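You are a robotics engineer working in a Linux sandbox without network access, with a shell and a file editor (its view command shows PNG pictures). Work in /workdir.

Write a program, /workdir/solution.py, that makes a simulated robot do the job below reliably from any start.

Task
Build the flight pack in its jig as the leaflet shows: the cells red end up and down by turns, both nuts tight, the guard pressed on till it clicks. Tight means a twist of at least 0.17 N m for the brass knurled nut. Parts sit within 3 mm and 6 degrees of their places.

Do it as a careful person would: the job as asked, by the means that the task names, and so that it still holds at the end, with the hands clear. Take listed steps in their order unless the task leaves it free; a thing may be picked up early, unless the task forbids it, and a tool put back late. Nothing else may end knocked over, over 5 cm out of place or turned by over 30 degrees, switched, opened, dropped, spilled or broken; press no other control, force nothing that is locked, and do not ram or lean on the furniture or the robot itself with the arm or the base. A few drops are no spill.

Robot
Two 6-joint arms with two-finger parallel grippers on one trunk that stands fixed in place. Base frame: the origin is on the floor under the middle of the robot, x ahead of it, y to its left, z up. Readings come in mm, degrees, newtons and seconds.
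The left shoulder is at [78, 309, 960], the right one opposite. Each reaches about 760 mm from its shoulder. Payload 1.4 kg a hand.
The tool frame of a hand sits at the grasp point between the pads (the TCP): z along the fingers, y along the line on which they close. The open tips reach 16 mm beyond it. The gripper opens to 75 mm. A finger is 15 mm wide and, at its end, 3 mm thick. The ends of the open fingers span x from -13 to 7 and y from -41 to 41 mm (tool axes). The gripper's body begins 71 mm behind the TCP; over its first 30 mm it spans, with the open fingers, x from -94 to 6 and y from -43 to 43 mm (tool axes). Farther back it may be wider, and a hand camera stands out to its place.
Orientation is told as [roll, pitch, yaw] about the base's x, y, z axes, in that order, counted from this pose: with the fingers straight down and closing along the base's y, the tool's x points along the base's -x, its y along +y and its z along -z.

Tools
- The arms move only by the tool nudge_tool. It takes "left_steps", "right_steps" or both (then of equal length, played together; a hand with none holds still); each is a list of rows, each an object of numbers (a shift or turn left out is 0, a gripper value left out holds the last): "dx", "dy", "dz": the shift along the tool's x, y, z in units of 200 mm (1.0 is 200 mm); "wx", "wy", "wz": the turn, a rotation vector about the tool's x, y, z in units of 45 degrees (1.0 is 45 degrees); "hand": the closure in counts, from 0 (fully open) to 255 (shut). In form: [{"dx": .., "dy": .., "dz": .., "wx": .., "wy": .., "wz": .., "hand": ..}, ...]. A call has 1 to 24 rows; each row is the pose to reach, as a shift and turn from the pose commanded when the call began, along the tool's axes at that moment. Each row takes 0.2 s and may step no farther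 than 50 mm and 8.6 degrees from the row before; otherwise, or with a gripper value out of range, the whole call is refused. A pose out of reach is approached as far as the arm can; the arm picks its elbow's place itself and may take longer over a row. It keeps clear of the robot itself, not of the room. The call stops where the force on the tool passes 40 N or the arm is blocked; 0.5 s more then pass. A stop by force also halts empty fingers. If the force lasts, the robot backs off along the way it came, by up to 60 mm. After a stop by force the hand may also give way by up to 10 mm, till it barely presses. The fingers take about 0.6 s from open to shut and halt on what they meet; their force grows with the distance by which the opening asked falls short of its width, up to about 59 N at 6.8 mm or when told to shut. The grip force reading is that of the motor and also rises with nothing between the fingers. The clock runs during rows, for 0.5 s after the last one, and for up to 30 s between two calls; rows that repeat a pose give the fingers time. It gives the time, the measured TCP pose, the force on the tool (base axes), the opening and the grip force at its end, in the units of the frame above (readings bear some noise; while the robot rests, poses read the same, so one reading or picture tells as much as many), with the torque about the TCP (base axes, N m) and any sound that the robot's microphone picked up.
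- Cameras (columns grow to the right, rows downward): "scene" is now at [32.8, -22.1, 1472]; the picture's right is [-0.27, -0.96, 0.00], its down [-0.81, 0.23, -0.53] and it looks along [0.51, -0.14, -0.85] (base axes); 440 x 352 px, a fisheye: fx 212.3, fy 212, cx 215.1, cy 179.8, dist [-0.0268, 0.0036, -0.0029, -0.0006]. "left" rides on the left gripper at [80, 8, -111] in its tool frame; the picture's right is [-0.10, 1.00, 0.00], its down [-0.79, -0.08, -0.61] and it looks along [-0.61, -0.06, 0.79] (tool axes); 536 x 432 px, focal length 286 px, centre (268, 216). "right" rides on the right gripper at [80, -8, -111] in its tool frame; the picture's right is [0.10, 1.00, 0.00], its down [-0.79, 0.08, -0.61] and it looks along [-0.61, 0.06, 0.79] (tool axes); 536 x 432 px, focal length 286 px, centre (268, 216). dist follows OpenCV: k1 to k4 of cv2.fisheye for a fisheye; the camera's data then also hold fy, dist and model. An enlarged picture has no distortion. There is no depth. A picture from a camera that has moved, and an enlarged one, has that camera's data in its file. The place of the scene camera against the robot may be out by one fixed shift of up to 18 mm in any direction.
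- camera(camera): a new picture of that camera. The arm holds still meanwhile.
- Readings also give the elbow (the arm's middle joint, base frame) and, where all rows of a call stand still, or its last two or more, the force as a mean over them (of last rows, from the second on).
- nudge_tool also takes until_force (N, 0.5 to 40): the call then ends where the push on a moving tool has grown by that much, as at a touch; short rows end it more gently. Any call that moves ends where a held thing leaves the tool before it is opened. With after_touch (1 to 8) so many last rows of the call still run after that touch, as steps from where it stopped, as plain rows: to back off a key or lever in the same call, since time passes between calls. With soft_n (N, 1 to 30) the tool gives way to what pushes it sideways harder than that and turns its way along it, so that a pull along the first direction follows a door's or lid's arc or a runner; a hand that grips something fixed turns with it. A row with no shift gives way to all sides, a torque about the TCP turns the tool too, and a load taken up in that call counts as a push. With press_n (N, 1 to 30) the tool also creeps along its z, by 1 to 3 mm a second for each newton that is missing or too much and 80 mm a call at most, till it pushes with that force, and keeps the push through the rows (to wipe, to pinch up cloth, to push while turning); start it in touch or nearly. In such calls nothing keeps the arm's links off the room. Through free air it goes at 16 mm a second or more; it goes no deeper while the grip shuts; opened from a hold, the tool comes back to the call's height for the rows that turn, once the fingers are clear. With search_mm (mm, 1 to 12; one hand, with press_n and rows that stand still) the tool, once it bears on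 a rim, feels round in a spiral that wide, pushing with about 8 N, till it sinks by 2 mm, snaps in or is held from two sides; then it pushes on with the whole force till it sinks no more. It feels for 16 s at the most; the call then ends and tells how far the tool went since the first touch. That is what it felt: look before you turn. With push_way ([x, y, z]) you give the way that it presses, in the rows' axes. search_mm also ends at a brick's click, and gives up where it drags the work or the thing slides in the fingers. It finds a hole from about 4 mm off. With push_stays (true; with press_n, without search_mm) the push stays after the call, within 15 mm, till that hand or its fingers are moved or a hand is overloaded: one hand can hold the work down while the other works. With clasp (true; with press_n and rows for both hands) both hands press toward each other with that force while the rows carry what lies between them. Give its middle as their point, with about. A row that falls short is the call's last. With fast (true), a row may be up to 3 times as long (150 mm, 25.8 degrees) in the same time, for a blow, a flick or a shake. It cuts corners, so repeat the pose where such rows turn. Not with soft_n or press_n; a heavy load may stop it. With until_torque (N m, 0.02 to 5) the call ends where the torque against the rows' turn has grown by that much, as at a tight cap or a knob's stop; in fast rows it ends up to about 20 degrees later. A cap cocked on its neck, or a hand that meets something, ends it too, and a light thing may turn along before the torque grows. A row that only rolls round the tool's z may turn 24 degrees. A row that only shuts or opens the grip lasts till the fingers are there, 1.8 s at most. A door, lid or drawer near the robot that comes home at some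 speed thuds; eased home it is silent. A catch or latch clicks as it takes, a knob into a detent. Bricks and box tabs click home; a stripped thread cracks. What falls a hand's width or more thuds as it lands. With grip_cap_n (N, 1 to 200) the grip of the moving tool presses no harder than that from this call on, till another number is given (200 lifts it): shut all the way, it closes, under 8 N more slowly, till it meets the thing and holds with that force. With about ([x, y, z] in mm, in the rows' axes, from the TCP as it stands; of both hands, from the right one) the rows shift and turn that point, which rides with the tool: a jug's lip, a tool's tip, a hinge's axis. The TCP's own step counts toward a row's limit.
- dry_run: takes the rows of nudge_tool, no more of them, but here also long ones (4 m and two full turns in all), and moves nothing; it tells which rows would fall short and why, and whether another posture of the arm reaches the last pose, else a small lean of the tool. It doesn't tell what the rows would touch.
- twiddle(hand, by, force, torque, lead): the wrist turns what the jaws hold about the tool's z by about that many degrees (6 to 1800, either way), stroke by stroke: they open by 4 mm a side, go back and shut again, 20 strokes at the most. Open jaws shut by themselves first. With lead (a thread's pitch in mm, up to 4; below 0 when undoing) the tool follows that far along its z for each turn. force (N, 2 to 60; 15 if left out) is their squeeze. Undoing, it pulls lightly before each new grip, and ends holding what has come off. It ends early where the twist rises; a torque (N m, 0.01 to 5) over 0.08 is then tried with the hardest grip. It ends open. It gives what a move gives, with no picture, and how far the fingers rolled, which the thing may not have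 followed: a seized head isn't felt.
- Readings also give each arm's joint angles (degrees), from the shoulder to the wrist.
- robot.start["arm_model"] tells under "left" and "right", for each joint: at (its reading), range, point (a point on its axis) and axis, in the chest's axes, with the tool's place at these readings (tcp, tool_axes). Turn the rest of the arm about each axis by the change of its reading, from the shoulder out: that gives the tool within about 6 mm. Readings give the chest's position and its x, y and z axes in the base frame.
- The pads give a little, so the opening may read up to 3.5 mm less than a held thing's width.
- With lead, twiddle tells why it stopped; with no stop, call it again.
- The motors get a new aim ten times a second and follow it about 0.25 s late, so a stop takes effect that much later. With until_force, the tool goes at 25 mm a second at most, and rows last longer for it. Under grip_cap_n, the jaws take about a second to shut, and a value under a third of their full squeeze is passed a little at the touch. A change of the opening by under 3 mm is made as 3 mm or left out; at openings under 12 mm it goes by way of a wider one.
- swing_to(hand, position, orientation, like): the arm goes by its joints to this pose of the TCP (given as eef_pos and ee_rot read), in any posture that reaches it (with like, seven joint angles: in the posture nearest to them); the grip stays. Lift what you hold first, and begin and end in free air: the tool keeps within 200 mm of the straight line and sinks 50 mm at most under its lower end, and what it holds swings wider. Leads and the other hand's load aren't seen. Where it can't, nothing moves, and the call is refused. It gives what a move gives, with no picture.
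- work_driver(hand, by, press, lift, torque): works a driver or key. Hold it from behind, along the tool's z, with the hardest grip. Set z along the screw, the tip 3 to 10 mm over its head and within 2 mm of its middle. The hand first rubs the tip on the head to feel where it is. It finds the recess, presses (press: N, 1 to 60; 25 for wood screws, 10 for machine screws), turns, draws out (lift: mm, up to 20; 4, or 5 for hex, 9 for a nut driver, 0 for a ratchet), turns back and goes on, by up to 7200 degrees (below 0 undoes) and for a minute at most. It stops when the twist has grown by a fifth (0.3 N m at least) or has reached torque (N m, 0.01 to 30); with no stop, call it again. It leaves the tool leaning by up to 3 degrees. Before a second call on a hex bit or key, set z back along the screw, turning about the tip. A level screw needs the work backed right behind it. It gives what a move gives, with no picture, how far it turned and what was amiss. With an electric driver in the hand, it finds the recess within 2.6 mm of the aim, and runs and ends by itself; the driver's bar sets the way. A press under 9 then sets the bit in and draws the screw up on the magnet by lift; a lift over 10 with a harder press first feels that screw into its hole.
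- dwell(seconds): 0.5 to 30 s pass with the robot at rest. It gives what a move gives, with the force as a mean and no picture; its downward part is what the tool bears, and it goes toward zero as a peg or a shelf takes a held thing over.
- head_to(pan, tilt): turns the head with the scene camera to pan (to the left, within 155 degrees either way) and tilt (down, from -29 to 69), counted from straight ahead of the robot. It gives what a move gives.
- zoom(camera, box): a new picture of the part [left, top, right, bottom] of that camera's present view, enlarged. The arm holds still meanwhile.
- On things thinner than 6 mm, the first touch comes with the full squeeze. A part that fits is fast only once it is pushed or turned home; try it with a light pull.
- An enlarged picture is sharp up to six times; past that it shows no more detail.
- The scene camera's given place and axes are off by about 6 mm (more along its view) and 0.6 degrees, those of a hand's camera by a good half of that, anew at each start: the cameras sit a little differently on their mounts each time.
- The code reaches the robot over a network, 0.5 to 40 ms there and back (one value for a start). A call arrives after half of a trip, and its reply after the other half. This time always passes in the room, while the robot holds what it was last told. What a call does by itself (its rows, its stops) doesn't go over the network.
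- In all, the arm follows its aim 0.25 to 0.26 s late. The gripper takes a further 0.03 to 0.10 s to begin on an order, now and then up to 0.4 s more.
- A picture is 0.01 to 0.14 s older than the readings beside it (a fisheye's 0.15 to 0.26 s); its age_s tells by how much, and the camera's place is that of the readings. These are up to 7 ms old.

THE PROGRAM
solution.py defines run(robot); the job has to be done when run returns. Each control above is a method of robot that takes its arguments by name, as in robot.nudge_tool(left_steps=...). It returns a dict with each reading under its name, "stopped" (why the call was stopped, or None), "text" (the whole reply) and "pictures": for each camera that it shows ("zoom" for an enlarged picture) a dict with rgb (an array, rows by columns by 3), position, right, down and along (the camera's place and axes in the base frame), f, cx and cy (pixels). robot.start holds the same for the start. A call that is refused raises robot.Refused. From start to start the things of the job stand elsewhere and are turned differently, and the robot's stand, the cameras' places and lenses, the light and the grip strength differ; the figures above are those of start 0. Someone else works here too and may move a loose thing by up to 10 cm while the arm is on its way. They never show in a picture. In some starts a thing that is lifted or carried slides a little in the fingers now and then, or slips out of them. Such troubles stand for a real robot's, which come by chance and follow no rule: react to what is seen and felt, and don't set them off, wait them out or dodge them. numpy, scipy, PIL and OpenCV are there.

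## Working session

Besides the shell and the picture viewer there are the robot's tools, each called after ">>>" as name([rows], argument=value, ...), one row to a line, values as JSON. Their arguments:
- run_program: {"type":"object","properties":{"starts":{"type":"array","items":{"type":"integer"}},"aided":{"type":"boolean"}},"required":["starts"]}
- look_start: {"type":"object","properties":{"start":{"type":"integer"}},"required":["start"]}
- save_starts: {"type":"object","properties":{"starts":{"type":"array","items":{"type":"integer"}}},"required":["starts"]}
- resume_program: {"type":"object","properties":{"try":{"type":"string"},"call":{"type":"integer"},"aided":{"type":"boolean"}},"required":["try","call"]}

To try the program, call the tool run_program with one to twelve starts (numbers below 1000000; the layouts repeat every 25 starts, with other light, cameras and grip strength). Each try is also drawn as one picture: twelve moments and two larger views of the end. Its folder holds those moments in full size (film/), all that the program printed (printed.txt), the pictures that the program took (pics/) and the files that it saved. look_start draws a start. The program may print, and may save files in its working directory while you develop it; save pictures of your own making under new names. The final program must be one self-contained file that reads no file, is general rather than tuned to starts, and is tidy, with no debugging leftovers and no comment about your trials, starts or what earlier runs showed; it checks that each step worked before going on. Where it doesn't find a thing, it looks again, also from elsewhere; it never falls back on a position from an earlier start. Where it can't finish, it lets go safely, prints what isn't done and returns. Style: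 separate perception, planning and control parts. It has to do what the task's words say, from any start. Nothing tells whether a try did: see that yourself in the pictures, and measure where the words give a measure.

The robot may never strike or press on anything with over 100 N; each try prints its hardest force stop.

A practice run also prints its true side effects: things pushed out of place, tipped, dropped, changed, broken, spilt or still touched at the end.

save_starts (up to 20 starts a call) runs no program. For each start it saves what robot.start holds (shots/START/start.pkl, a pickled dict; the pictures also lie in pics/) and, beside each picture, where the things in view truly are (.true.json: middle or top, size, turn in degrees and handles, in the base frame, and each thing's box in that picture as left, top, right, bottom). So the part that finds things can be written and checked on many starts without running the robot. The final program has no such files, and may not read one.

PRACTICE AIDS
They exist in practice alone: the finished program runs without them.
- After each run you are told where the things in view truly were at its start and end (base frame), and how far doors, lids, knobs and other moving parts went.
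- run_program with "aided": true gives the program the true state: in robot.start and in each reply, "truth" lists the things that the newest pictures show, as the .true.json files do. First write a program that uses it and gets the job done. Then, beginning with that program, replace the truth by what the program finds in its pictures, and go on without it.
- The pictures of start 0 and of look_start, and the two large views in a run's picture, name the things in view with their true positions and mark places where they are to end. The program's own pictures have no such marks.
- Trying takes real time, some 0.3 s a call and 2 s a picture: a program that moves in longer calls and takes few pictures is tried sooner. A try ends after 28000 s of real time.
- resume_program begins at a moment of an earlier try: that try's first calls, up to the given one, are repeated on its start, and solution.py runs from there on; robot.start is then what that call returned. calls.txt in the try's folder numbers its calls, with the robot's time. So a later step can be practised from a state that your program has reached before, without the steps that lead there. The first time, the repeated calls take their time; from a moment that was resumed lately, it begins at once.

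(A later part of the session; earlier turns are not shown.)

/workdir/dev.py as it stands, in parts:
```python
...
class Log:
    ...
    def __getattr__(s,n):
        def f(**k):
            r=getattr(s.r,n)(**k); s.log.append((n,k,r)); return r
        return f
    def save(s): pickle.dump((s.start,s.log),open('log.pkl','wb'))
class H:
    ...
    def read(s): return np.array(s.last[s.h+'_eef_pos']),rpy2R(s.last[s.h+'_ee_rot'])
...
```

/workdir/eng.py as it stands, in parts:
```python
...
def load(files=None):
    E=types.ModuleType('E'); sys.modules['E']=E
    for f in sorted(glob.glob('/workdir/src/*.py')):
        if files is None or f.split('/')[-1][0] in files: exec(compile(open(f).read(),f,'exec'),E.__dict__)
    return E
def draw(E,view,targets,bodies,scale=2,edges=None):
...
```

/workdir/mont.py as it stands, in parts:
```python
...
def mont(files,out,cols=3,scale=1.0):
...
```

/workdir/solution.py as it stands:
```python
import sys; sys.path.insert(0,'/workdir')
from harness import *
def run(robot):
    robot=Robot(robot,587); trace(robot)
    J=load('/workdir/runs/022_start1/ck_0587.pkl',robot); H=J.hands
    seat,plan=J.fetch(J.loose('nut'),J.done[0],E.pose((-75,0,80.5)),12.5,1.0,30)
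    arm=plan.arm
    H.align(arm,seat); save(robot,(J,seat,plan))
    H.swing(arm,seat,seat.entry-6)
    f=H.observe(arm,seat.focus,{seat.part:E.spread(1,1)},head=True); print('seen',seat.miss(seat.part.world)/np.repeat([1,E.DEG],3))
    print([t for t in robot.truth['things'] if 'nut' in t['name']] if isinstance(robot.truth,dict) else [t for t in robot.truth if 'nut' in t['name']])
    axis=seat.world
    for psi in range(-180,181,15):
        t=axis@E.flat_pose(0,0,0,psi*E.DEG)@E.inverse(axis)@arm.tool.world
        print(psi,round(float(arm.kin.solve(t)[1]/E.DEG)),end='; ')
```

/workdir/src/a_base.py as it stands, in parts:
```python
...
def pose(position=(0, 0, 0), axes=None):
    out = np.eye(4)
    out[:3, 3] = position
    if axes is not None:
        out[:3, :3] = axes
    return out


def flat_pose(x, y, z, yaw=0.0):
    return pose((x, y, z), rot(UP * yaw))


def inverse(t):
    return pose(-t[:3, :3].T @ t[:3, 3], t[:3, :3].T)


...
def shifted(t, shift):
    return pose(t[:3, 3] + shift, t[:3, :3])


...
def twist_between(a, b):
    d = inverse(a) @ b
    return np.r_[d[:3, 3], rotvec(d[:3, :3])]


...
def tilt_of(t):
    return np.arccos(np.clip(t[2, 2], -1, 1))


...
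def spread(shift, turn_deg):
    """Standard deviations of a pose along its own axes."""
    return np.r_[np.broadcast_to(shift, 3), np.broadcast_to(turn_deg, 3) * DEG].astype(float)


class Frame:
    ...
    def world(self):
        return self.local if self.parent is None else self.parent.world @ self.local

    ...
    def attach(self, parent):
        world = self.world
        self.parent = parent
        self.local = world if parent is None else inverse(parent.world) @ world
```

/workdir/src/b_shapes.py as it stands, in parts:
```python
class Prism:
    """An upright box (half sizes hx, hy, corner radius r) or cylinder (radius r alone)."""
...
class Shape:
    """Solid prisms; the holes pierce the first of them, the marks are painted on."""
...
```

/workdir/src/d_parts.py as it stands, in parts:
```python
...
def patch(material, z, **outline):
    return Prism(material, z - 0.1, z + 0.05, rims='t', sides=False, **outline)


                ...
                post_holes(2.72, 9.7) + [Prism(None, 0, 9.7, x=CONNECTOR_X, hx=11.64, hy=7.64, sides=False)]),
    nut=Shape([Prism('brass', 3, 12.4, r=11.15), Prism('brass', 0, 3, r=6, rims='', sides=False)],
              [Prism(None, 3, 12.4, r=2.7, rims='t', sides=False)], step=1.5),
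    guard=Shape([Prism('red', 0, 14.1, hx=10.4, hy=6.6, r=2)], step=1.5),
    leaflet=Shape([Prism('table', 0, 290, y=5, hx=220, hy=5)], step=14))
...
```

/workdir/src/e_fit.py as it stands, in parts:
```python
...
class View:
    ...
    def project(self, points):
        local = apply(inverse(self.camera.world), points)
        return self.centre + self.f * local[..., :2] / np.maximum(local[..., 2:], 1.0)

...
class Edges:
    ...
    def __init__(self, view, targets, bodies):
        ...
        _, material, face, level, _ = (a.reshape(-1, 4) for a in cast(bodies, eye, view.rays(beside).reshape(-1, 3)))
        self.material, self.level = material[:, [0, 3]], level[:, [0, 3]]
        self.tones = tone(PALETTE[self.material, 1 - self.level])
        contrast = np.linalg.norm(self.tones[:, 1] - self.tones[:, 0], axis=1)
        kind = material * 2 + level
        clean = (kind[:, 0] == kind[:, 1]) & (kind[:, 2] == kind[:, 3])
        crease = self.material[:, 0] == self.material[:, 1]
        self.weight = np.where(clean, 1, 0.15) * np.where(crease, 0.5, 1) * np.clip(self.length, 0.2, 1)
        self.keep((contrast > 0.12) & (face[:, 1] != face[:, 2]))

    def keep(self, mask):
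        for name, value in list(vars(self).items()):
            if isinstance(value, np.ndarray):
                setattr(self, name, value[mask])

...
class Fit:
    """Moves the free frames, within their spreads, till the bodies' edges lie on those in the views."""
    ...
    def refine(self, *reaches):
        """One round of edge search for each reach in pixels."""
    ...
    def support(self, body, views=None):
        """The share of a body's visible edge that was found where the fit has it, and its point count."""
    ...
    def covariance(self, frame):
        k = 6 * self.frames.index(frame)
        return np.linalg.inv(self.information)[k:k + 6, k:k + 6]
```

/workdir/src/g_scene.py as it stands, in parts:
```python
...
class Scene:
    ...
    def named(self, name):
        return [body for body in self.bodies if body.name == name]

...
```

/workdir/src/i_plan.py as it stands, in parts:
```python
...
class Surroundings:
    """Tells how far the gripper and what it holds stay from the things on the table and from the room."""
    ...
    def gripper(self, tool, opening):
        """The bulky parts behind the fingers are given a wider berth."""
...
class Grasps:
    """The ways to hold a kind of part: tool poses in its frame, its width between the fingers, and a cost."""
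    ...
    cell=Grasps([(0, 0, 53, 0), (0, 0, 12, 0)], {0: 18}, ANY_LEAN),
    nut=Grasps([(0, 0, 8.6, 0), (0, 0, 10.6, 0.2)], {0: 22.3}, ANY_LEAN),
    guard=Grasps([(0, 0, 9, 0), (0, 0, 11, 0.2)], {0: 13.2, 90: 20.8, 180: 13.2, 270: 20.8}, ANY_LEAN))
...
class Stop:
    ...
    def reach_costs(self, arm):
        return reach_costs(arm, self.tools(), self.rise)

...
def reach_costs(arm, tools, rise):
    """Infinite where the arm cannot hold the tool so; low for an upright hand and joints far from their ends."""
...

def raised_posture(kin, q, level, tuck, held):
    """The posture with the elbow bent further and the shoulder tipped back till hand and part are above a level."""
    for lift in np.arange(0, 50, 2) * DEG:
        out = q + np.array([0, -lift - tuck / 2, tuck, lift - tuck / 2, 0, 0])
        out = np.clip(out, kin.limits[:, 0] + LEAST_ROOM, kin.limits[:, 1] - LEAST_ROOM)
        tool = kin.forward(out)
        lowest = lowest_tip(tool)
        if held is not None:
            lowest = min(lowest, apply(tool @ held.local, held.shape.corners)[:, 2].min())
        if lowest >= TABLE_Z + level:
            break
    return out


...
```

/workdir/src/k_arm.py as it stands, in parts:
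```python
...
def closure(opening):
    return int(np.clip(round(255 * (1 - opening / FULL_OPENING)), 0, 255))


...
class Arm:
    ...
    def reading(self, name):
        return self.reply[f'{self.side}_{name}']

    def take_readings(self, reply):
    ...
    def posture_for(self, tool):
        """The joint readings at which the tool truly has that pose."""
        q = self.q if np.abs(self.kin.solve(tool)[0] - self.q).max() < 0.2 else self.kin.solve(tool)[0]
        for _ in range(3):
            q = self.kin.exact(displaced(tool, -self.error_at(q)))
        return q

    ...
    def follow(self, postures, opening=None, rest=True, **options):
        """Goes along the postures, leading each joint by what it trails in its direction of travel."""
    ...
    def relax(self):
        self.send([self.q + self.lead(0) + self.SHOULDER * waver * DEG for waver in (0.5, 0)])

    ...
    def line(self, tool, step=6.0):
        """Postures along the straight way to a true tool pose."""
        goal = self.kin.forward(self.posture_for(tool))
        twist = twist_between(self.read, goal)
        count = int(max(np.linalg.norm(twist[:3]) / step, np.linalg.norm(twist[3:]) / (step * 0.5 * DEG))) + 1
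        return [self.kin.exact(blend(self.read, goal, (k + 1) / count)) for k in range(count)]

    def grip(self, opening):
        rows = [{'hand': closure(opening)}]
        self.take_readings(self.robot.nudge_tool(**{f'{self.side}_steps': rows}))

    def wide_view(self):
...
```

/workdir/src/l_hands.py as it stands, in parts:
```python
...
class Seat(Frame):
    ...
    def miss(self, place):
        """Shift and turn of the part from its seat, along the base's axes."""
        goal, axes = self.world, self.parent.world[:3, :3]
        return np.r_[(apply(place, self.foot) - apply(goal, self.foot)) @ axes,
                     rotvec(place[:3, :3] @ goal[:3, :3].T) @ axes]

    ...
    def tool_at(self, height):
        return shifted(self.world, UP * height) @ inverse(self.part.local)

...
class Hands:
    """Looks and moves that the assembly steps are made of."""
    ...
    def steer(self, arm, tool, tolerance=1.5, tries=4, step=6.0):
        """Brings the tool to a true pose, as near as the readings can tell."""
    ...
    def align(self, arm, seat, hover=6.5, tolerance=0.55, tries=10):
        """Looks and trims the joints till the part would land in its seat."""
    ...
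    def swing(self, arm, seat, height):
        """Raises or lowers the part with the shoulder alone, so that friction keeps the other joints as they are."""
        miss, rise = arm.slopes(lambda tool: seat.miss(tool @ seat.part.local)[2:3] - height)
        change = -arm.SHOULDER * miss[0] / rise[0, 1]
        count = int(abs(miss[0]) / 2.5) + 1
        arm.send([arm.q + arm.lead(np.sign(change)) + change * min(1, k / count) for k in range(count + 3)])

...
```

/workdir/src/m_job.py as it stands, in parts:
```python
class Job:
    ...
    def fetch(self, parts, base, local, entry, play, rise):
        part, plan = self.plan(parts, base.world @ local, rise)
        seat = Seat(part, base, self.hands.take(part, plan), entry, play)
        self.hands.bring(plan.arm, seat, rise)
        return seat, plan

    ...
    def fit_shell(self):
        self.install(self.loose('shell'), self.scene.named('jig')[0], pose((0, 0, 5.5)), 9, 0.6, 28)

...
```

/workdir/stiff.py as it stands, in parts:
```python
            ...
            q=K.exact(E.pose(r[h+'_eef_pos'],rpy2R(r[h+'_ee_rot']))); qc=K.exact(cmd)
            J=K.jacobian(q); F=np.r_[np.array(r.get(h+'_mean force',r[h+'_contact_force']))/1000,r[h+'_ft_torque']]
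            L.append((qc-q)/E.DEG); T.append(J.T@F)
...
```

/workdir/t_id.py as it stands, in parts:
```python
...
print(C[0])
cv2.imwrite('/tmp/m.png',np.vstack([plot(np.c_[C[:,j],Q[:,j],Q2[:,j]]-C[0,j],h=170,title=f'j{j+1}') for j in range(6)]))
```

View /workdir/runs/023_start1/o0628.jpg

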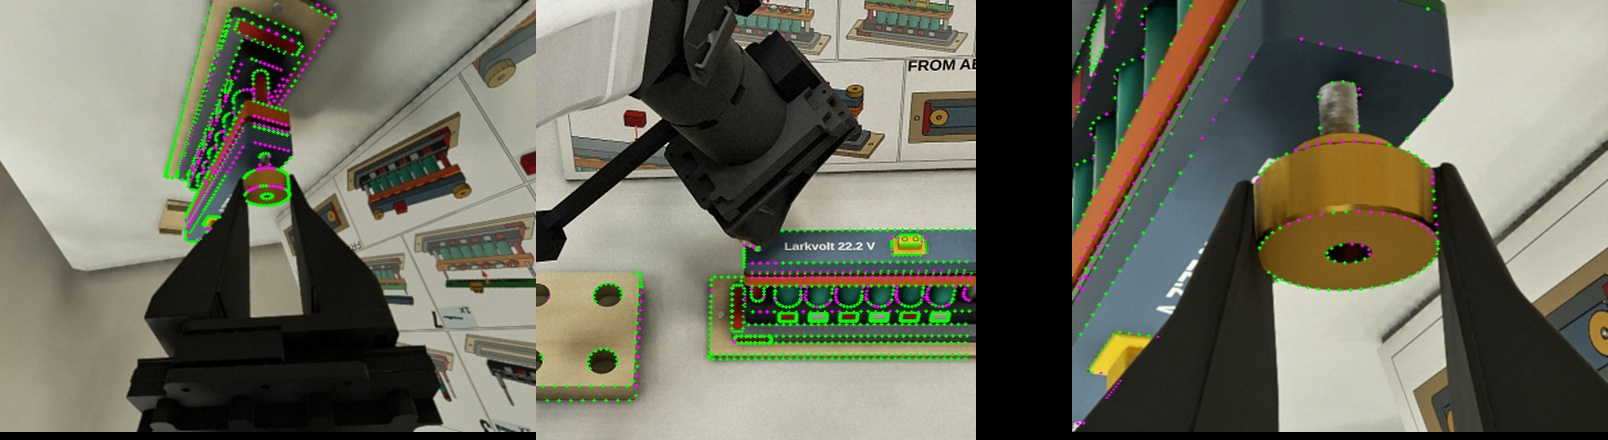

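```bash
cd /workdir; ls runs/023_start1/pics | tail -8; cat $(ls runs/023_start1/pics/*zoom*.json | grep -v true | tail -1) | head -c 700; echo; tail -5 runs/023_start1/calls.txt | cut -c1-200; du -sh runs/022_start1 runs; df -h /workdir | tail -1; python3 -c "
import pickle;d=pickle.load(open('cal2.pkl','rb'));print(type(d), d['P'] if isinstance(d,dict) and 'P' in d else d[0] if isinstance(d,tuple) else list(d)[:50])" | cut -c1-1800
```

```text
672_zoom.json
672_zoom.png
674_left.json
674_left.png
675_zoom.json
675_zoom.png
676_zoom.json
676_zoom.png
{"position": [466.8, 116.9, 914.7], "right": [0.9095, 0.4071, 0.0839], "down": [0.0684, -0.3457, 0.9359], "along": [0.4101, -0.8454, -0.3423], "f": 1145.0, "cx": 280.0, "cy": 332.0, "age_s": 0.039}
624 787.3 s zoom
625 789.9 s nudge_tool
626 789.9 s camera
627 790.0 s zoom
628 790.2 s zoom
144M	runs/022_start1
282M	runs
/dev/vda        252G  1.9G   80G   3% /
<class 'tuple'> {'hl': 84.0, 'hw': np.float64(13.53471063058884), 'cr': 3.0, 'pitch': np.float64(21.50986014468551), 'post': np.float64(75.01476605323228), 'sh_h': np.float64(23.840595997515543), 'sh_floor': np.float64(4.01790482385134), 'pocket': np.float64(9.559461252990738), 'sl_r': np.float64(4.417108264744826), 'sl_z': np.float64(54.51899315180175), 'post_r': np.float64(2.489178061508013), 'post_z': np.float64(92.9999999999983), 'disc': np.float64(4.923103300579875), 'mk_h': np.float64(6.09992616414787), 'mk_z0': np.float64(11.57365611233039), 'mk_z1': np.float64(21.992634537612965), 'sp_h': np.float64(9.774671836948487), 'sp_hole': np.float64(9.740374431485714), 'sp_end': np.float64(2.8280498169486066), 'bd_h': np.float64(1.7894301821859848), 'bd_end': np.float64(2.8705861299012887), 'cn_x': np.float64(25.98535487573117), 'cn_hx': np.float64(10.52571758896799),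 'cn_hy': np.float64(6.594265709636425), 'cn_z': np.float64(12.000000000000144), 'pl_hx': np.float64(7.816613669065889), 'pl_hy': np.float64(3.987421295509093), 'pl_z': np.float64(19.214389556877098), 'cn_r': 1.5, 'st_y': np.float64(-9.306703669388387), 'st_hy': np.float64(1.702100882542818), 'st_hx': np.float64(17.12667843302372), 'st_p': np.float64(43.04832572374064), 'cv_h': np.float64(9.654805250027911), 'cv_end': np.float64(2.7081003908543564), 'w_hx': np.float64(11.636043273864924), 'w_hy': np.float64(7.636222130624757), 'j_hx': np.float64(109.81150265135551), 'j_hy': np.float64(33.98685889933488), 'j_z': np.float64(5.479994652071714), 'f_hx': np.float64(93.96692417049796), 'f_hy': np.float64(24.015526602649118), 'f_z': np.float64(14.525062454084473), 'f_r': 4.0, 'n_hx': np.float64(84.57189415873754), 'n_hy': np.float64(14.106396843910682), 'r_x': np.float64(-90.03982406507582), 'r_hx': np.float64(3.87
```

```bash
cd /workdir; python3 - <<'EOF'
p='harness.py'; s=open(p).read()
s=s.replace("s.log=[]; s.t=","s.log=[]; s.keep=None; s.t=")
s=s.replace("            s.log.append(","            if s.keep is not None: s.keep.append(r)\n            s.log.append(")
a=s.index("def trace_observe"); b=s.index("def trace(robot)")
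s=s[:a]+'''import zlib
def dumps(obj):
    f=io.BytesIO(); P(f).dump(obj); return f.getvalue()
def loads(b,robot):
    u=U(io.BytesIO(b)); u.robot=robot; return u.load()
class Replay:
    def __init__(s,replies): s.replies=list(replies)
    def __getattr__(s,n): return lambda **k: s.replies.pop(0)
def reload_obs(path):
    blob,replies,truth=pickle.loads(zlib.decompress(open(path,'rb').read()))
    return loads(blob,Replay(replies))+(truth,)
def trace_observe(robot,dump=False):
    old=E.Hands.observe
    def observe(self,arm,focus,loose,*a,**k):
        t0=arm.tool.world; b0={b:b.local for b in loose}
        if dump: blob=dumps((self,arm,focus,loose,k)); robot.keep=[]
        c=time.process_time()
        fit=old(self,arm,focus,loose,*a,**k); c=time.process_time()-c
        if dump: open('obs%04d.pkl'%robot.n,'wb').write(zlib.compress(pickle.dumps((blob,robot.keep,robot.truth)),1)); robot.keep=None
        if VERB: print('  obs',robot.n,'tool',tw(t0,arm.tool.world),*['%s %s sup %.2f/%d'%(b.name,(E.twist_between(b0[b],b.local)/np.repeat([1,E.DEG],3)).round(1),*fit.support(b)) for b in loose],'%.1fs'%c)
        show(fit,'o%04d'%robot.n); return fit
    E.Hands.observe=observe
'''+s[b:]
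s=s.replace("def trace(robot):\n    D=np.repeat([1,E.DEG],3); trace_observe(robot)","def trace(robot,dump=False):\n    D=np.repeat([1,E.DEG],3); trace_observe(robot,dump)")
open(p,'w').write(s)
EOF
sed -i 's/trace(robot)$/trace(robot,True)/' solution.py; echo 1 > verb
```

```text
(no output)
```

>>> resume_program(try="022_start1", call=587, aided=true)

```text
start 1: the program ran to its end; ended at 793 s after 43 calls; force stops 0; side effects: pack nut0 is still touched; picture: runs/024_start1/film.png
truly, at the start (base frame, mm): cell shell middle [388.0, -329.0, 786.0], turned -90.0 degrees; lithium cell middle [478.0, 164.0, 776.0], turned -90.0 degrees; lithium cell middle [478.0, 216.0, 776.0], turned -90.0 degrees; lithium cell middle [534.0, 113.0, 776.0], turned -90.0 degrees; lithium cell middle [534.0, 216.0, 776.0], turned -90.0 degrees; lithium cell middle [478.0, 112.0, 776.0], turned -90.0 degrees; orange spacer frame middle [456.0, -311.0, 745.0], turned -90.0 degrees; green contact board middle [623.0, -288.0, 750.0], turned -31.0 degrees; blue pack cover middle [398.0, -81.0, 745.0], turned -68.0 degrees; brass knurled nut middle [428.0, 72.0, 746.0], turned 86.0 degrees; brass knurled nut middle [413.0, 194.0, 746.0], turned -107.0 degrees; red connector guard middle [446.0, 288.0, 747.0], turned -82.0 degrees
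truly, at the end (base frame, mm): cell shell middle [526.0, -70.0, 792.0], turned -90.0 degrees; lithium cell middle [526.0, -59.0, 782.0], turned -179.0 degrees; lithium cell middle [527.0, -81.0, 782.0], turned -100.0 degrees; lithium cell middle [527.0, -102.0, 782.0], turned -99.0 degrees; lithium cell middle [527.0, -124.0, 782.0], turned -69.0 degrees; lithium cell middle [526.0, -16.0, 782.0], turned -68.0 degrees; lithium cell middle [526.0, -38.0, 782.0], turned -150.0 degrees; orange spacer frame middle [526.0, -70.0, 806.0], turned 90.0 degrees; green contact board middle [526.0, -70.0, 825.0], turned -90.0 degrees; blue pack cover middle [527.0, -70.0, 822.0], turned -90.0 degrees; brass knurled nut middle [525.0, 8.0, 845.0], turned 26.0 degrees; flight pack leaflet middle [730.0, -52.0, 885.0], turned -88.0 degrees
  obs 593 tool [ 0.13  1.23 -0.47  0.11 -0.06  0.09] nut [-0.  -0.4 -0.   0.   0.  -0. ] sup 0.76/160 0.4s
  obs 598 tool [-0.28 -0.2   0.04  0.01  0.06 -0.11] nut [ 0.2 -0.  -0.   0.   0.   0. ] sup 0.72/161 0.4s
  obs 602 tool [-0.18 -0.9   0.04 -0.1   0.05 -0.13] nut [ 0.3  0.2 -0.   0.   0.   0. ] sup 0.63/162 0.3s
  obs 605 tool [-0.11 -0.26 -0.06  0.03  0.02 -0.06] nut [ 0.  0. -0.  0.  0.  0.] sup 0.64/162 0.3s
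  obs 609 tool [ 0.    0.11  0.12 -0.01 -0.01  0.02] nut [ 1.  -0.6 -0.3 -0.1  0.3  0. ] sup 0.77/122 0.4s
take [587-609 t=771] nut left w 21.8 cost 2.2 lean 30/30
  obs 614 tool [ 0.72 -0.79  1.   -0.05  0.08  0.17] nut [ 0.3 -0.  -0.2  0.4 -0.1  0. ] sup 0.76/134 0.7s
bring [609-615 t=784]  [ 0.5 -2.4 19.1 -0.2 -0.1 -0.1] F [-0.9, 1.0, -0.7]
  obs 618 tool [ 0.12 -0.34  0.29 -0.03  0.05 -0.06] nut [ 0.1  0.  -0.  -0.1  0.  -0. ] sup 0.73/135 0.7s
  obs 622 tool [-0.15 -0.13 -0.42  0.06  0.1  -0.02] nut [-0.3  0.   0.1  0.3 -0.   0. ] sup 0.75/134 0.7s
  obs 626 tool [ 0.45  0.22  0.14 -0.04 -0.    0.08] nut [-0.1 -0.   0.  -0.   0.1 -0. ] sup 0.75/133 0.8s
align [615-626 t=789] [-0.12 -0.13  0.   -0.05  0.24  0.  ] h 7.5
checkpoint 626 
swing [626-627 t=792]  [-0.7 -0.2 10.2 -0.2  0.6  0.4] F [1.0, 1.4, 2.8]
  obs 630 tool [-0.08 -0.42  0.82 -0.08 -0.01 -0.03] nut [ 0.1 -0.  -0.  -0.1 -0.   0. ] sup 0.72/134 0.7s
seen [-0.22 -0.39 11.04 -0.22  0.53  0.45]
[{'name': 'brass knurled nut', 'centre': [525.0, 8.0, 845.0], 'size': [23.0, 23.0, 13.0], 'yaw': 26.0, 'tilt': 0, 'foot_top_z': [839.0, 852.0]}]
-180 -64; -165 -68; -150 -68; -135 -67; -120 -63; -105 -56; -90 -48; -75 -38; -60 -26; -45 -15; -30 0; -15 10; 0 15; 15 17; 30 17; 45 16; 60 13; 75 7; 90 -9; 105 -19; 120 -31; 135 -42; 150 -51; 165 -59; 180 -64;
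```

```bash
cd /workdir; echo 0 > verb; cat > /tmp/t2.py <<'EOF'
import sys; sys.path.insert(0,'/workdir')
from harness import *
D=np.repeat([1,E.DEG],3)
for n in sys.argv[1:]:
    H,arm,focus,loose,k,truth=reload_obs(f'/workdir/runs/024_start1/obs{n}.pkl')
    nut=list(loose)[0]; shell=H.scene.named('shell')[0]
    fit=H.observe(arm,focus,loose,**k)
    print(n,'nut',nut.centre,'shell',shell.centre,[t['centre'] for t in truth if 'nut' in t['name']])
    v=fit.views[-1]
    f2=E.Fit([v],[nut],fit.bodies,{nut:E.spread(5,3)}); f2.refine(12,8,5,3,2)
    print('   free',nut.centre,f2.support(nut),np.sqrt(np.diag(f2.covariance(nut)))/D)
    c=v.project(nut.centre).astype(int); im=eng.draw(E,v,[nut],fit.bodies,3); x,y=c*3
    cv2.imwrite(f'/tmp/n{n}.png',im[max(0,y-350):y+350,max(0,x-350):x+350])
mont([cv2.imread(f'/tmp/n{n}.png') for n in sys.argv[1:]][::2],'/tmp/m.png',3)
EOF
python3 /tmp/t2.py 0598 0605 0609 0614 0630
```

```text
0598 nut [431.39  65.03 746.16] shell [528.39 -77.37 792.37] [[428.0, 72.0, 746.0], [413.0, 194.0, 746.0]]
   free [431.39  65.   746.19] (np.float64(0.6540342298288508), np.float64(81.8)) [0.55 0.09 0.3  0.56 0.46 3.  ]
0605 nut [431.74  65.27 746.15] shell [528.15 -76.88 792.36] [[428.0, 72.0, 746.0], [413.0, 194.0, 746.0]]
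   free [431.1   65.23 746.46] (np.float64(0.5091687041564792), np.float64(81.8)) [0.58 0.08 0.26 0.51 0.55 3.  ]
0609 nut [432.26  65.68 772.82] shell [528.34 -76.94 792.36] [[427.0, 72.0, 774.0], [413.0, 194.0, 746.0]]
   free [432.39  65.65 772.76] (np.float64(0.6661184210526316), np.float64(60.8)) [0.61 0.08 0.29 0.45 0.48 3.  ]
0614 nut [530.2   -3.15 862.65] shell [528.83 -77.21 792.37] [[525.0, 7.0, 864.0]]
   free [530.17  -3.1  862.68] (np.float64(0.6974664679582713), np.float64(67.1)) [0.55 0.07 0.26 0.39 0.45 3.  ]
0630 nut [529.78  -1.98 843.47] shell [528.91 -77.19 792.41] [[525.0, 8.0, 845.0]]
   free [529.77  -1.97 843.49] (np.float64(0.6938925680647534), np.float64(67.95)) [0.61 0.07 0.29 0.39 0.46 3.  ]
```

View /tmp/m.png

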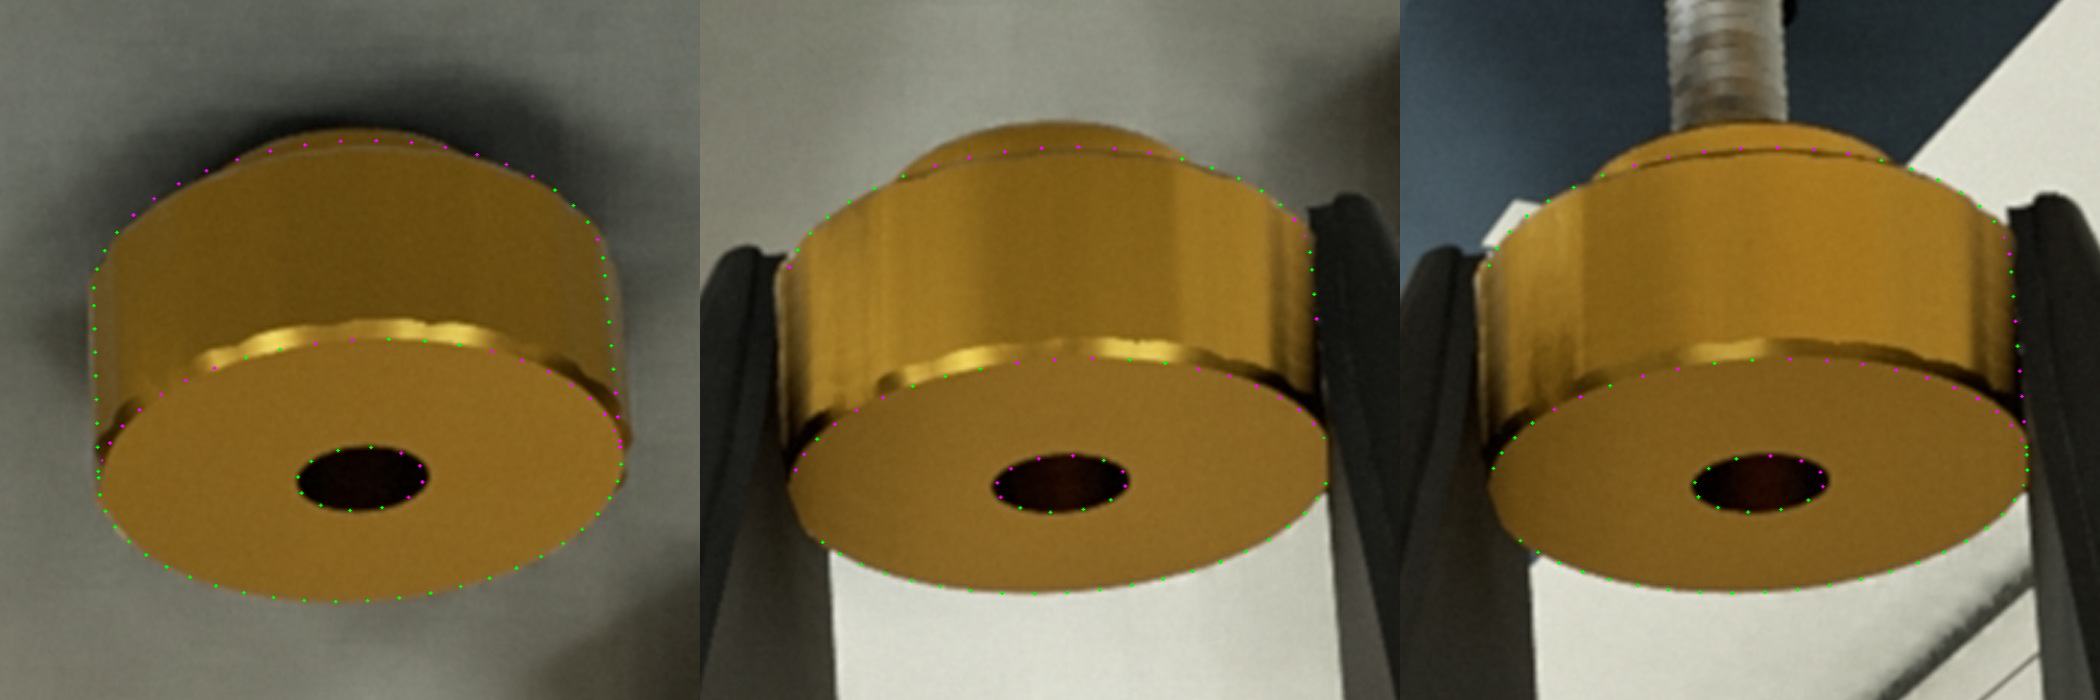

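```bash
cd /workdir; python3 - <<'EOF'
p='src/e_fit.py'; s=open(p).read()
s=s.replace("""        self.keep((contrast > 0.12) & (face[:, 1] != face[:, 2]))
""","""        by_robot = (self.material == MATERIALS.index('robot')).any(1)
        of_robot = np.array([isinstance(body.shape, Hull) for body in targets])[self.owner]
        self.keep((contrast > 0.12) & (face[:, 1] != face[:, 2]) & (of_robot | ~by_robot))
""")
open(p,'w').write(s)
EOF
cat > /tmp/t2.py <<'EOF'
import sys; sys.path.insert(0,'/workdir')
from harness import *
P_=E.Prism
def nutshape(r=11.5,c=0.5,zh=4,rh=9,hole=2.8):
    return E.Shape([P_('brass',zh+c,13,r=r-c,rims='t',sides=False),P_('brass',zh+c,13-c,r=r,rims='b'),P_('brass',0,zh+c,r=rh,rims='b',sides=False)],[P_(None,zh+c,13,r=hole,rims='t',sides=False)],step=1.0)
kw=eval(sys.argv[1])
D=np.repeat([1,E.DEG],3); ims=[]
for n in sys.argv[2:]:
    H,arm,focus,loose,k,truth=reload_obs(f'/workdir/runs/024_start1/obs{n}.pkl')
    nut=list(loose)[0]; shell=H.scene.named('shell')[0]; nut.shape=nutshape(**kw)
    fit=H.observe(arm,focus,loose,**k)
    print(n,'nut',nut.centre,[t['centre'] for t in truth if 'nut' in t['name']][0],end=' ')
    v=fit.views[-1]
    f2=E.Fit([v],[nut],fit.bodies,{nut:E.spread(5,3)}); f2.refine(12,8,5,3,2)
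    print('   free',nut.centre,np.array(f2.support(nut)),np.sqrt(np.diag(f2.covariance(nut)))/D,'tilt %.1f'%(E.tilt_of(nut.world)/E.DEG))
    c=v.project(nut.centre).astype(int); im=eng.draw(E,v,[nut],fit.bodies,3); x,y=c*3
    ims.append(im[max(0,y-290):y+290,max(0,x-310):x+310])
mont(ims[::2],'/tmp/m.png',3)
EOF
python3 /tmp/t2.py "dict()" 0598 0605 0609 0614 0630
```

```text
0598 nut [430.59  65.12 746.46] [428.0, 72.0, 746.0]    free [430.59  65.12 746.46] [ 0.64 95.85] [0.49 0.08 0.27 0.48 0.39 3.  ] tilt 0.1
0605 nut [430.75  65.39 746.45] [428.0, 72.0, 746.0]    free [431.11  65.4  746.3 ] [ 0.54 81.1 ] [0.59 0.08 0.27 0.46 0.44 3.  ] tilt 0.2
0609 nut [435.8   65.39 771.28] [427.0, 72.0, 774.0]    free [435.97  65.41 771.18] [ 0.49 78.3 ] [0.78 0.09 0.35 0.7  0.66 3.  ] tilt 2.7
0614 nut [530.82  -5.08 861.92] [525.0, 7.0, 864.0]    free [531.56  -5.98 861.34] [ 0.53 76.95] [0.74 0.08 0.32 0.64 0.61 3.  ] tilt 2.0
0630 nut [529.6   -1.19 843.54] [525.0, 8.0, 845.0]    free [531.87  -5.73 841.59] [ 0.49 79.15] [0.76 0.08 0.34 0.7  0.65 3.  ] tilt 2.8
```

View /tmp/m.png

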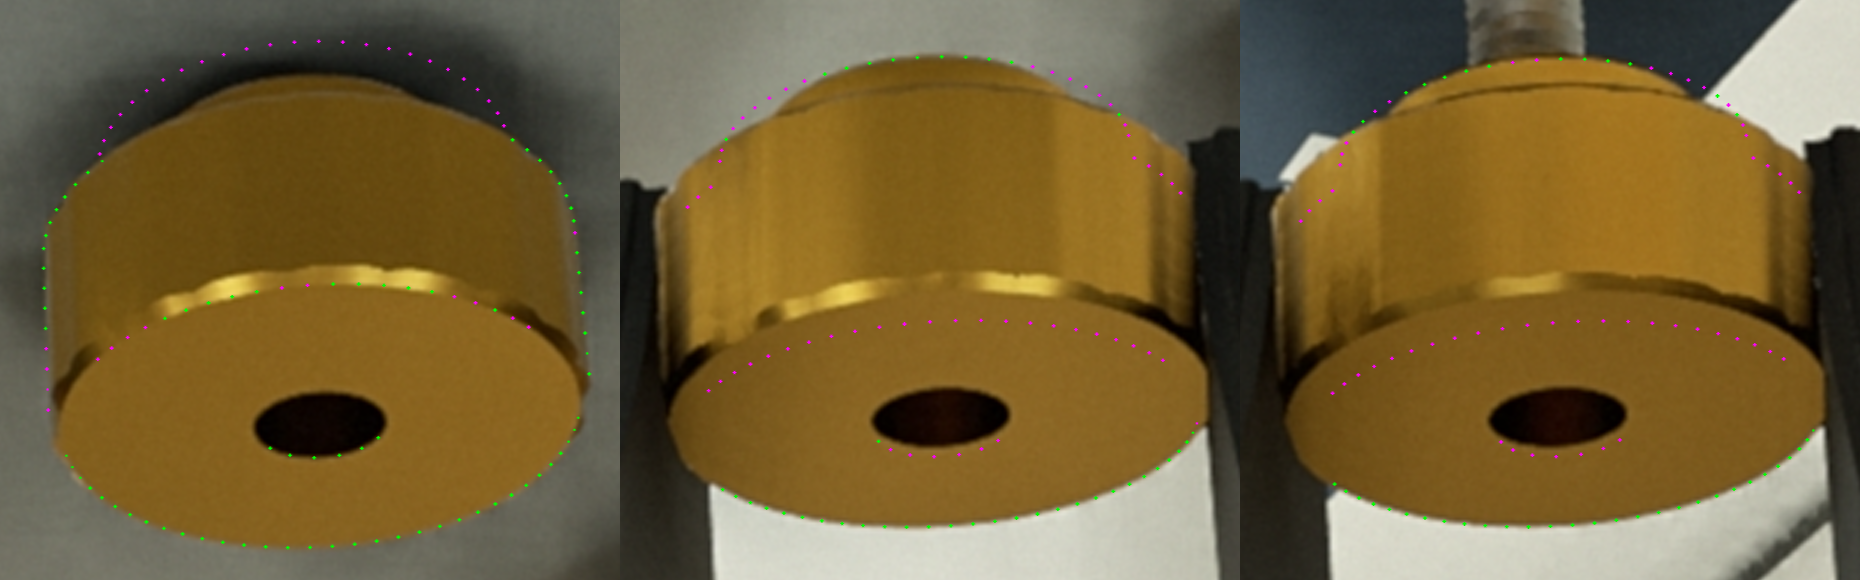

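```bash
cd /workdir; python3 - <<'EOF'
p='/tmp/t2.py'; s=open(p).read()
s=s.replace(",[P_(None,zh+c,13,r=hole,rims='t',sides=False)],step",",marks=[E.patch('robot' if 0 else 'black',13,r=hole)],step")
open(p,'w').write(s)
EOF
for rh in 6.5 7.5; do python3 /tmp/t2.py "dict(rh=$rh)" 0598 0609 0630; done; python3 /tmp/t2.py "dict(rh=7)" 0598 0605 0609 0614 0630
```

```text
0598 nut [430.53  65.15 746.48] [428.0, 72.0, 746.0]    free [430.4   65.15 746.56] [  0.72 104.85] [0.46 0.08 0.26 0.43 0.4  3.  ] tilt 0.1
0609 nut [429.5   65.81 773.83] [427.0, 72.0, 774.0]    free [429.35  65.82 773.91] [ 0.86 82.5 ] [0.41 0.07 0.2  0.34 0.35 3.  ] tilt 0.6
0630 nut [528.89  -0.11 844.12] [525.0, 8.0, 845.0]    free [528.61   0.43 844.43] [ 0.88 81.8 ] [0.48 0.07 0.23 0.33 0.34 3.  ] tilt 0.7
0598 nut [430.6   65.12 746.48] [428.0, 72.0, 746.0]    free [430.59  65.11 746.49] [  0.74 106.7 ] [0.45 0.08 0.25 0.44 0.38 3.  ] tilt 0.1
0609 nut [434.04  65.53 771.7 ] [427.0, 72.0, 774.0]    free [434.19  65.55 771.62] [ 0.64 88.65] [0.51 0.1  0.26 0.55 0.42 3.  ] tilt 0.6
0630 nut [529.55  -1.2  843.56] [525.0, 8.0, 845.0]    free [528.72   0.2  844.32] [ 0.74 85.65] [0.55 0.07 0.26 0.32 0.35 3.  ] tilt 0.7
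0598 nut [430.58  65.13 746.48] [428.0, 72.0, 746.0]    free [430.55  65.13 746.5 ] [  0.73 106.85] [0.46 0.08 0.26 0.44 0.38 3.  ] tilt 0.1
0605 nut [430.84  65.37 746.47] [428.0, 72.0, 746.0]    free [431.05  65.37 746.37] [  0.47 103.25] [0.54 0.08 0.25 0.43 0.39 3.  ] tilt 0.1
0609 nut [431.69  65.69 772.81] [427.0, 72.0, 774.0]    free [431.59  65.71 772.86] [ 0.73 83.65] [0.43 0.08 0.22 0.44 0.39 3.  ] tilt 0.4
0614 nut [529.77  -2.17 862.87] [525.0, 7.0, 864.0]    free [529.69  -1.99 862.96] [ 0.84 82.8 ] [0.41 0.07 0.2  0.39 0.35 3.  ] tilt 0.7
0630 nut [529.32  -0.9  843.73] [525.0, 8.0, 845.0]    free [528.99  -0.28 844.06] [ 0.82 83.65] [0.52 0.07 0.25 0.35 0.35 3.  ] tilt 0.6
```

View /tmp/m.png

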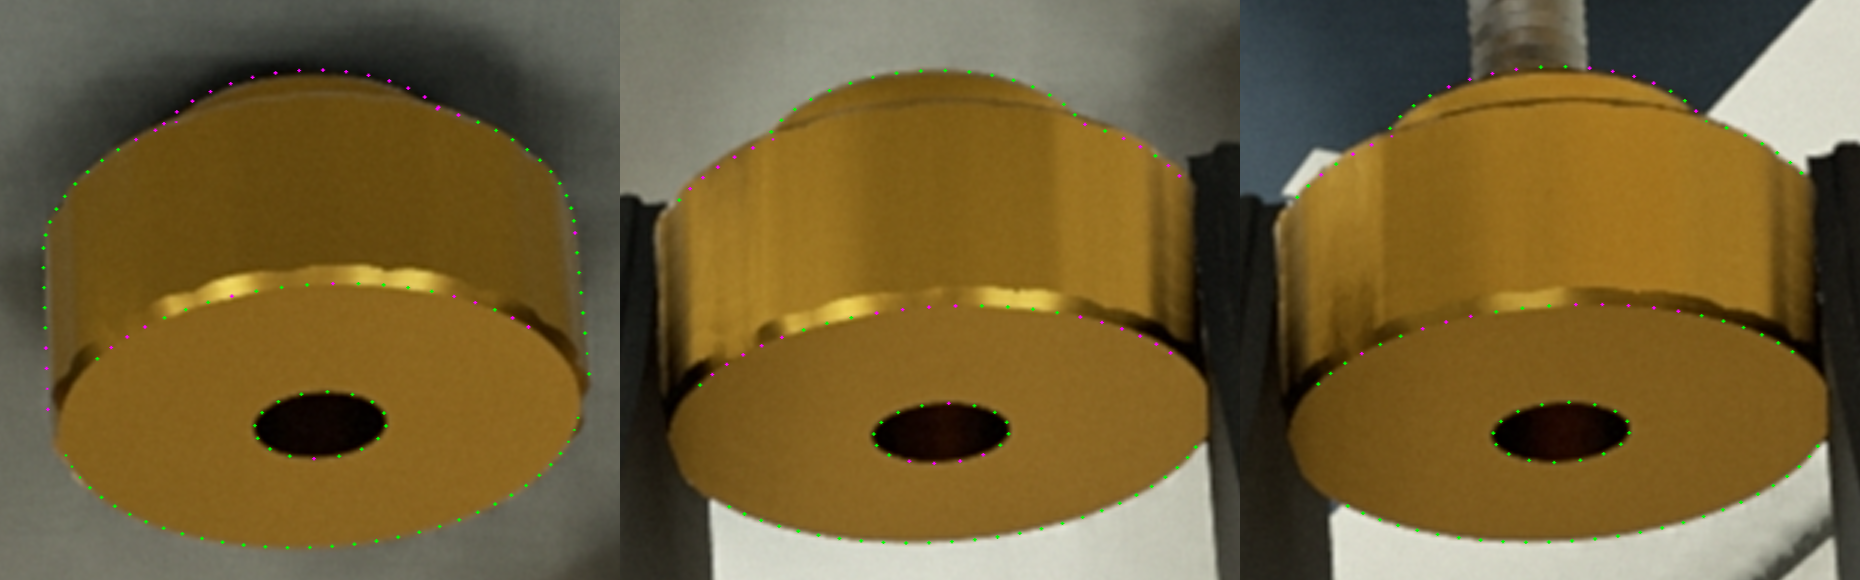

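```bash
cd /workdir; python3 - <<'EOF'
p='src/d_parts.py'; s=open(p).read()
a=s.index("    nut=Shape("); b=s.index("    guard=Shape(")
s=s[:a]+"""    nut=Shape([Prism('brass', 4.5, 12.5, r=11.5, rims='b'), Prism('brass', 4.5, 13, r=11, rims='t', sides=False),
               Prism('brass', 0, 4.5, r=6.5, rims='b', sides=False)], marks=[patch('black', 13, r=2.8)], step=1.2),
"""+s[b:]
open(p,'w').write(s)
p='src/i_plan.py'; s=open(p).read()
s=s.replace("nut=Grasps([(0, 0, 8.6, 0), (0, 0, 10.6, 0.2)], {0: 22.3}","nut=Grasps([(0, 0, 9.5, 0), (0, 0, 11, 0.2)], {0: 22.6}")
open(p,'w').write(s)
p='src/m_job.py'; s=open(p).read()
s=s.replace("pose((0, 0, 5.5)), 9, 0.6","pose((0, 0, 6)), 9, 0.6")
open(p,'w').write(s)
EOF
cat > solution.py <<'EOF'
import sys; sys.path.insert(0,'/workdir')
from harness import *
D=np.repeat([1,E.DEG],3)
def run(robot):
    robot=Robot(robot,587); trace(robot,True)
    J=load('/workdir/runs/022_start1/ck_0587.pkl',robot); H=J.hands
    shell=J.done[0]; shell.local[2,3]=6
    for b,z in zip(J.done[-3:],(55,69,71)): b.local[2,3]=z
    seat,plan=J.fetch(J.loose('nut'),J.done[0],E.pose((-75,0,81)),12,1.0,30)
    arm=plan.arm; nut=seat.part
    def look(tag):
        H.observe(arm,seat.focus,{nut:E.spread(1,1)},head=True)
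        print(tag,seat.miss(nut.world)/D,'F',arm.reading('contact_force'),arm.reading('ft_torque'),[(t['centre'],t['yaw'],t['tilt']) for t in robot.truth if 'nut' in t['name']][0],arm.reply['text'].count('sound') and arm.reply['text'][-200:])
    H.align(arm,seat)
    H.swing(arm,seat,seat.entry-6); look('landed'); save(robot,(J,seat,plan))
    def turn(deg):
        axis=seat.world; t0=seat.tool_at(seat.height); t0=E.shifted(arm.tool.world,-E.UP*3)
        n=int(abs(deg)/4)+1
        arm.follow([arm.posture_for(axis@E.flat_pose(0,0,0,deg*E.DEG*(k+1)/n)@E.inverse(axis)@t0) for k in range(n)],rest=False)
    turn(60); look('ccw60')
    for i in range(3): turn(-27); look('cw')
    arm.relax(); arm.grip(34); nut.attach(shell); look('open'); save(robot,(J,seat,plan))
EOF
```

```text
(no output)
```

>>> resume_program(try="022_start1", call=587, aided=true)

```text
start 1: the program ran to its end; ended at 806 s after 56 calls; force stops 0; side effects: none; picture: runs/025_start1/film.png
truly, at the start (base frame, mm): cell shell middle [388.0, -329.0, 786.0], turned -90.0 degrees; lithium cell middle [478.0, 164.0, 776.0], turned -90.0 degrees; lithium cell middle [478.0, 216.0, 776.0], turned -90.0 degrees; lithium cell middle [534.0, 113.0, 776.0], turned -90.0 degrees; lithium cell middle [534.0, 216.0, 776.0], turned -90.0 degrees; lithium cell middle [478.0, 112.0, 776.0], turned -90.0 degrees; orange spacer frame middle [456.0, -311.0, 745.0], turned -90.0 degrees; green contact board middle [623.0, -288.0, 750.0], turned -31.0 degrees; blue pack cover middle [398.0, -81.0, 745.0], turned -68.0 degrees; brass knurled nut middle [428.0, 72.0, 746.0], turned 86.0 degrees; brass knurled nut middle [413.0, 194.0, 746.0], turned -107.0 degrees; red connector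 guard middle [446.0, 288.0, 747.0], turned -82.0 degrees
truly, at the end (base frame, mm): cell shell middle [525.0, -70.0, 792.0], turned -90.0 degrees; lithium cell middle [525.0, -16.0, 782.0], turned -68.0 degrees; orange spacer frame middle [525.0, -70.0, 806.0], turned 90.0 degrees; green contact board middle [525.0, -70.0, 825.0], turned -90.0 degrees; blue pack cover middle [525.0, -70.0, 822.0], turned -90.0 degrees; brass knurled nut middle [525.0, 5.0, 838.0], turned -62.0 degrees; flight pack leaflet middle [730.0, -52.0, 885.0], turned -88.0 degrees
take [587-605 t=769] nut left w 21.8 cost 2.0 lean 30/30
bring [605-611 t=782]  [ 0.6 -1.5 17.1 -0.2 -0.  -0.1] F [-0.6, 1.3, -1.7]
align [611-618 t=785] [-0.48 -0.08  0.   -0.08  0.16  0.  ] h 5.6
swing [618-619 t=788]  [-0.6 -1.8  9.8 -0.4  0.5  0. ] F [0.3, -0.6, 1.1]
landed [-1.   -1.21 10.92 -0.28  0.5   0.13] F [0.3, -0.6, 1.1] [0.04, 0.04, -0.03] ([525.0, 6.0, 845.0], 16.0, 1) 0
checkpoint 622 
ccw60 [ 0.44 -2.06  4.84  0.27 -0.37 59.01] F [-2.2, 1.7, -2.2] [0.07, -0.02, -0.12] ([523.0, 5.0, 838.0], 20.0, 1) 0
cw [ 0.4  -1.47  4.33  0.45 -0.28 32.23] F [1.8, -2.2, -1.8] [0.05, -0.01, 0.1] ([524.0, 5.0, 838.0], -7.0, 1) 0
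cw [ 0.38 -1.4   4.4   0.33 -0.14  5.52] F [-3.6, 1.4, 0.4] [0.06, 0.04, 0.06] ([524.0, 5.0, 838.0], -34.0, 1) 0
cw [  0.31  -1.29   4.33   0.71   0.07 -21.13] F [-3.6, 2.4, 1.0] [0.18, 0.05, 0.05] ([524.0, 5.0, 838.0], -61.0, 1) 0
open [  0.24  -0.82   4.7    0.43  -0.03 -21.41] F [-3.5, 1.3, -0.6] [-0.03, -0.03, -0.02] ([525.0, 5.0, 838.0], -62.0, 0) 0
checkpoint 643
```

```bash
cd /workdir; python3 - <<'EOF'
p='src/i_plan.py'; s=open(p).read()
s=s.replace("def raised_posture(",'''class Stroke:
    """The turn that an arm gives a nut on its post with one grip, clockwise from above."""

    OPENING = 36.0
    STEP = 5 * DEG
    HOLDS = Grasps([(0, 0, 12, 0)], {0: 23}, range(-55, 56, 5)).holds

    def __init__(self, arm, hold, start, span):
        self.arm, self.hold, self.start, self.span = arm, hold, start, span

    def tool(self, place, turned):
        return flat_pose(*place, self.start - turned) @ self.hold


def plan_stroke(arms, places, around):
    """The longest stroke, with the hand not leaning more than need be, for a nut between two places."""
    best, best_worth = None, -np.inf
    yaws = np.arange(0, 2 * np.pi - 0.01, Stroke.STEP)
    turns = np.array([flat_pose(*places[0], yaw) for yaw in yaws])
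    for hold in Stroke.HOLDS:
        tools = turns @ hold
        clear = np.array([around.gripper(tool, Stroke.OPENING) > 2.5 for tool in tools])
        for arm in arms:
            usable = np.tile(clear & (reach_costs(arm, tools, places[1][2] - places[0][2]) < 5), 2)
            run = 0
            for k, fits in enumerate(usable):
                run = min(run + 1, 37) if fits else 0
                worth = (run - 1) * Stroke.STEP - 1.5 * np.arccos(-hold[2, 2]) - 0.2 * arm.parked
                if run > 5 and worth > best_worth:
                    best, best_worth = Stroke(arm, hold, k * Stroke.STEP, (run - 1) * Stroke.STEP), worth
    return best


def raised_posture(''')
open(p,'w').write(s)
p='src/k_arm.py'; s=open(p).read()
s=s.replace('''    def grip(self, opening):
        rows = [{'hand': closure(opening)}]
        self.take_readings(self.robot.nudge_tool(**{f'{self.side}_steps': rows}))
''','''    def grip(self, opening, force=200):
        rows = [{'hand': closure(opening)}]
        self.take_readings(self.robot.nudge_tool(**{f'{self.side}_steps': rows}, grip_cap_n=force))
''')
open(p,'w').write(s)
EOF
cat > solution.py <<'EOF'
import sys; sys.path.insert(0,'/workdir')
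from harness import *
D=np.repeat([1,E.DEG],3)
def run(robot):
    robot=Robot(robot,643); trace(robot)
    J,seat,plan=load('/workdir/runs/025_start1/ck_0643.pkl',robot); H=J.hands
    arm=plan.arm; nut=seat.part; arm.held=None
    def look(tag):
        H.observe(arm,seat.focus,{nut:E.spread((.1,.1,1),.1)},head=True)
        print(tag,'h %.2f'%seat.height,'T',arm.reading('ft_torque'),'F',arm.reading('contact_force'),arm.opening,arm.reading('grasp_force'),[(t['centre'],t['yaw'],t['tilt']) for t in robot.truth if 'nut' in t['name']][0],robot.t)
    nut.local=E.shifted(seat.local,E.UP*4.7)
    c=time.process_time()
    st=E.plan_stroke([arm],[seat.world[:3,3],nut.world[:3,3]],E.Surroundings(J.scene,[nut])); print('span',st.span/E.DEG,'lean',np.degrees(np.arccos(-st.hold[2,2])),time.process_time()-c)
    arm.follow(arm.line(E.shifted(arm.tool.world,E.UP*22)))
    H.fly(arm,arm.posture_for(E.shifted(st.tool(nut.world[:3,3],0),E.UP*22)),36)
    look('over'); H.steer(arm,st.tool(nut.world[:3,3],0)); look('at')
    n=int(st.span/(6*E.DEG))+1; share=np.arange(1,n+1)/n
    for k in range(16):
        place=nut.world[:3,3]
        arm.grip(0,10)
        arm.follow([arm.posture_for(st.tool(place,st.span*s)) for s in share],rest=False)
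        look('turned')
        if 'ound' in arm.reply['text']: print(arm.reply['text'][-300:])
        arm.relax(); arm.grip(36)
        arm.follow([arm.posture_for(st.tool(place,st.span*(1-s))) for s in share])
        print('   back',tw(st.tool(place,0),arm.tool.world))
        if k<2: look('back')
        if seat.height<0.8: save(robot,(J,seat,st))
    save(robot,(J,seat,st))
EOF
```

```text
(no output)
```

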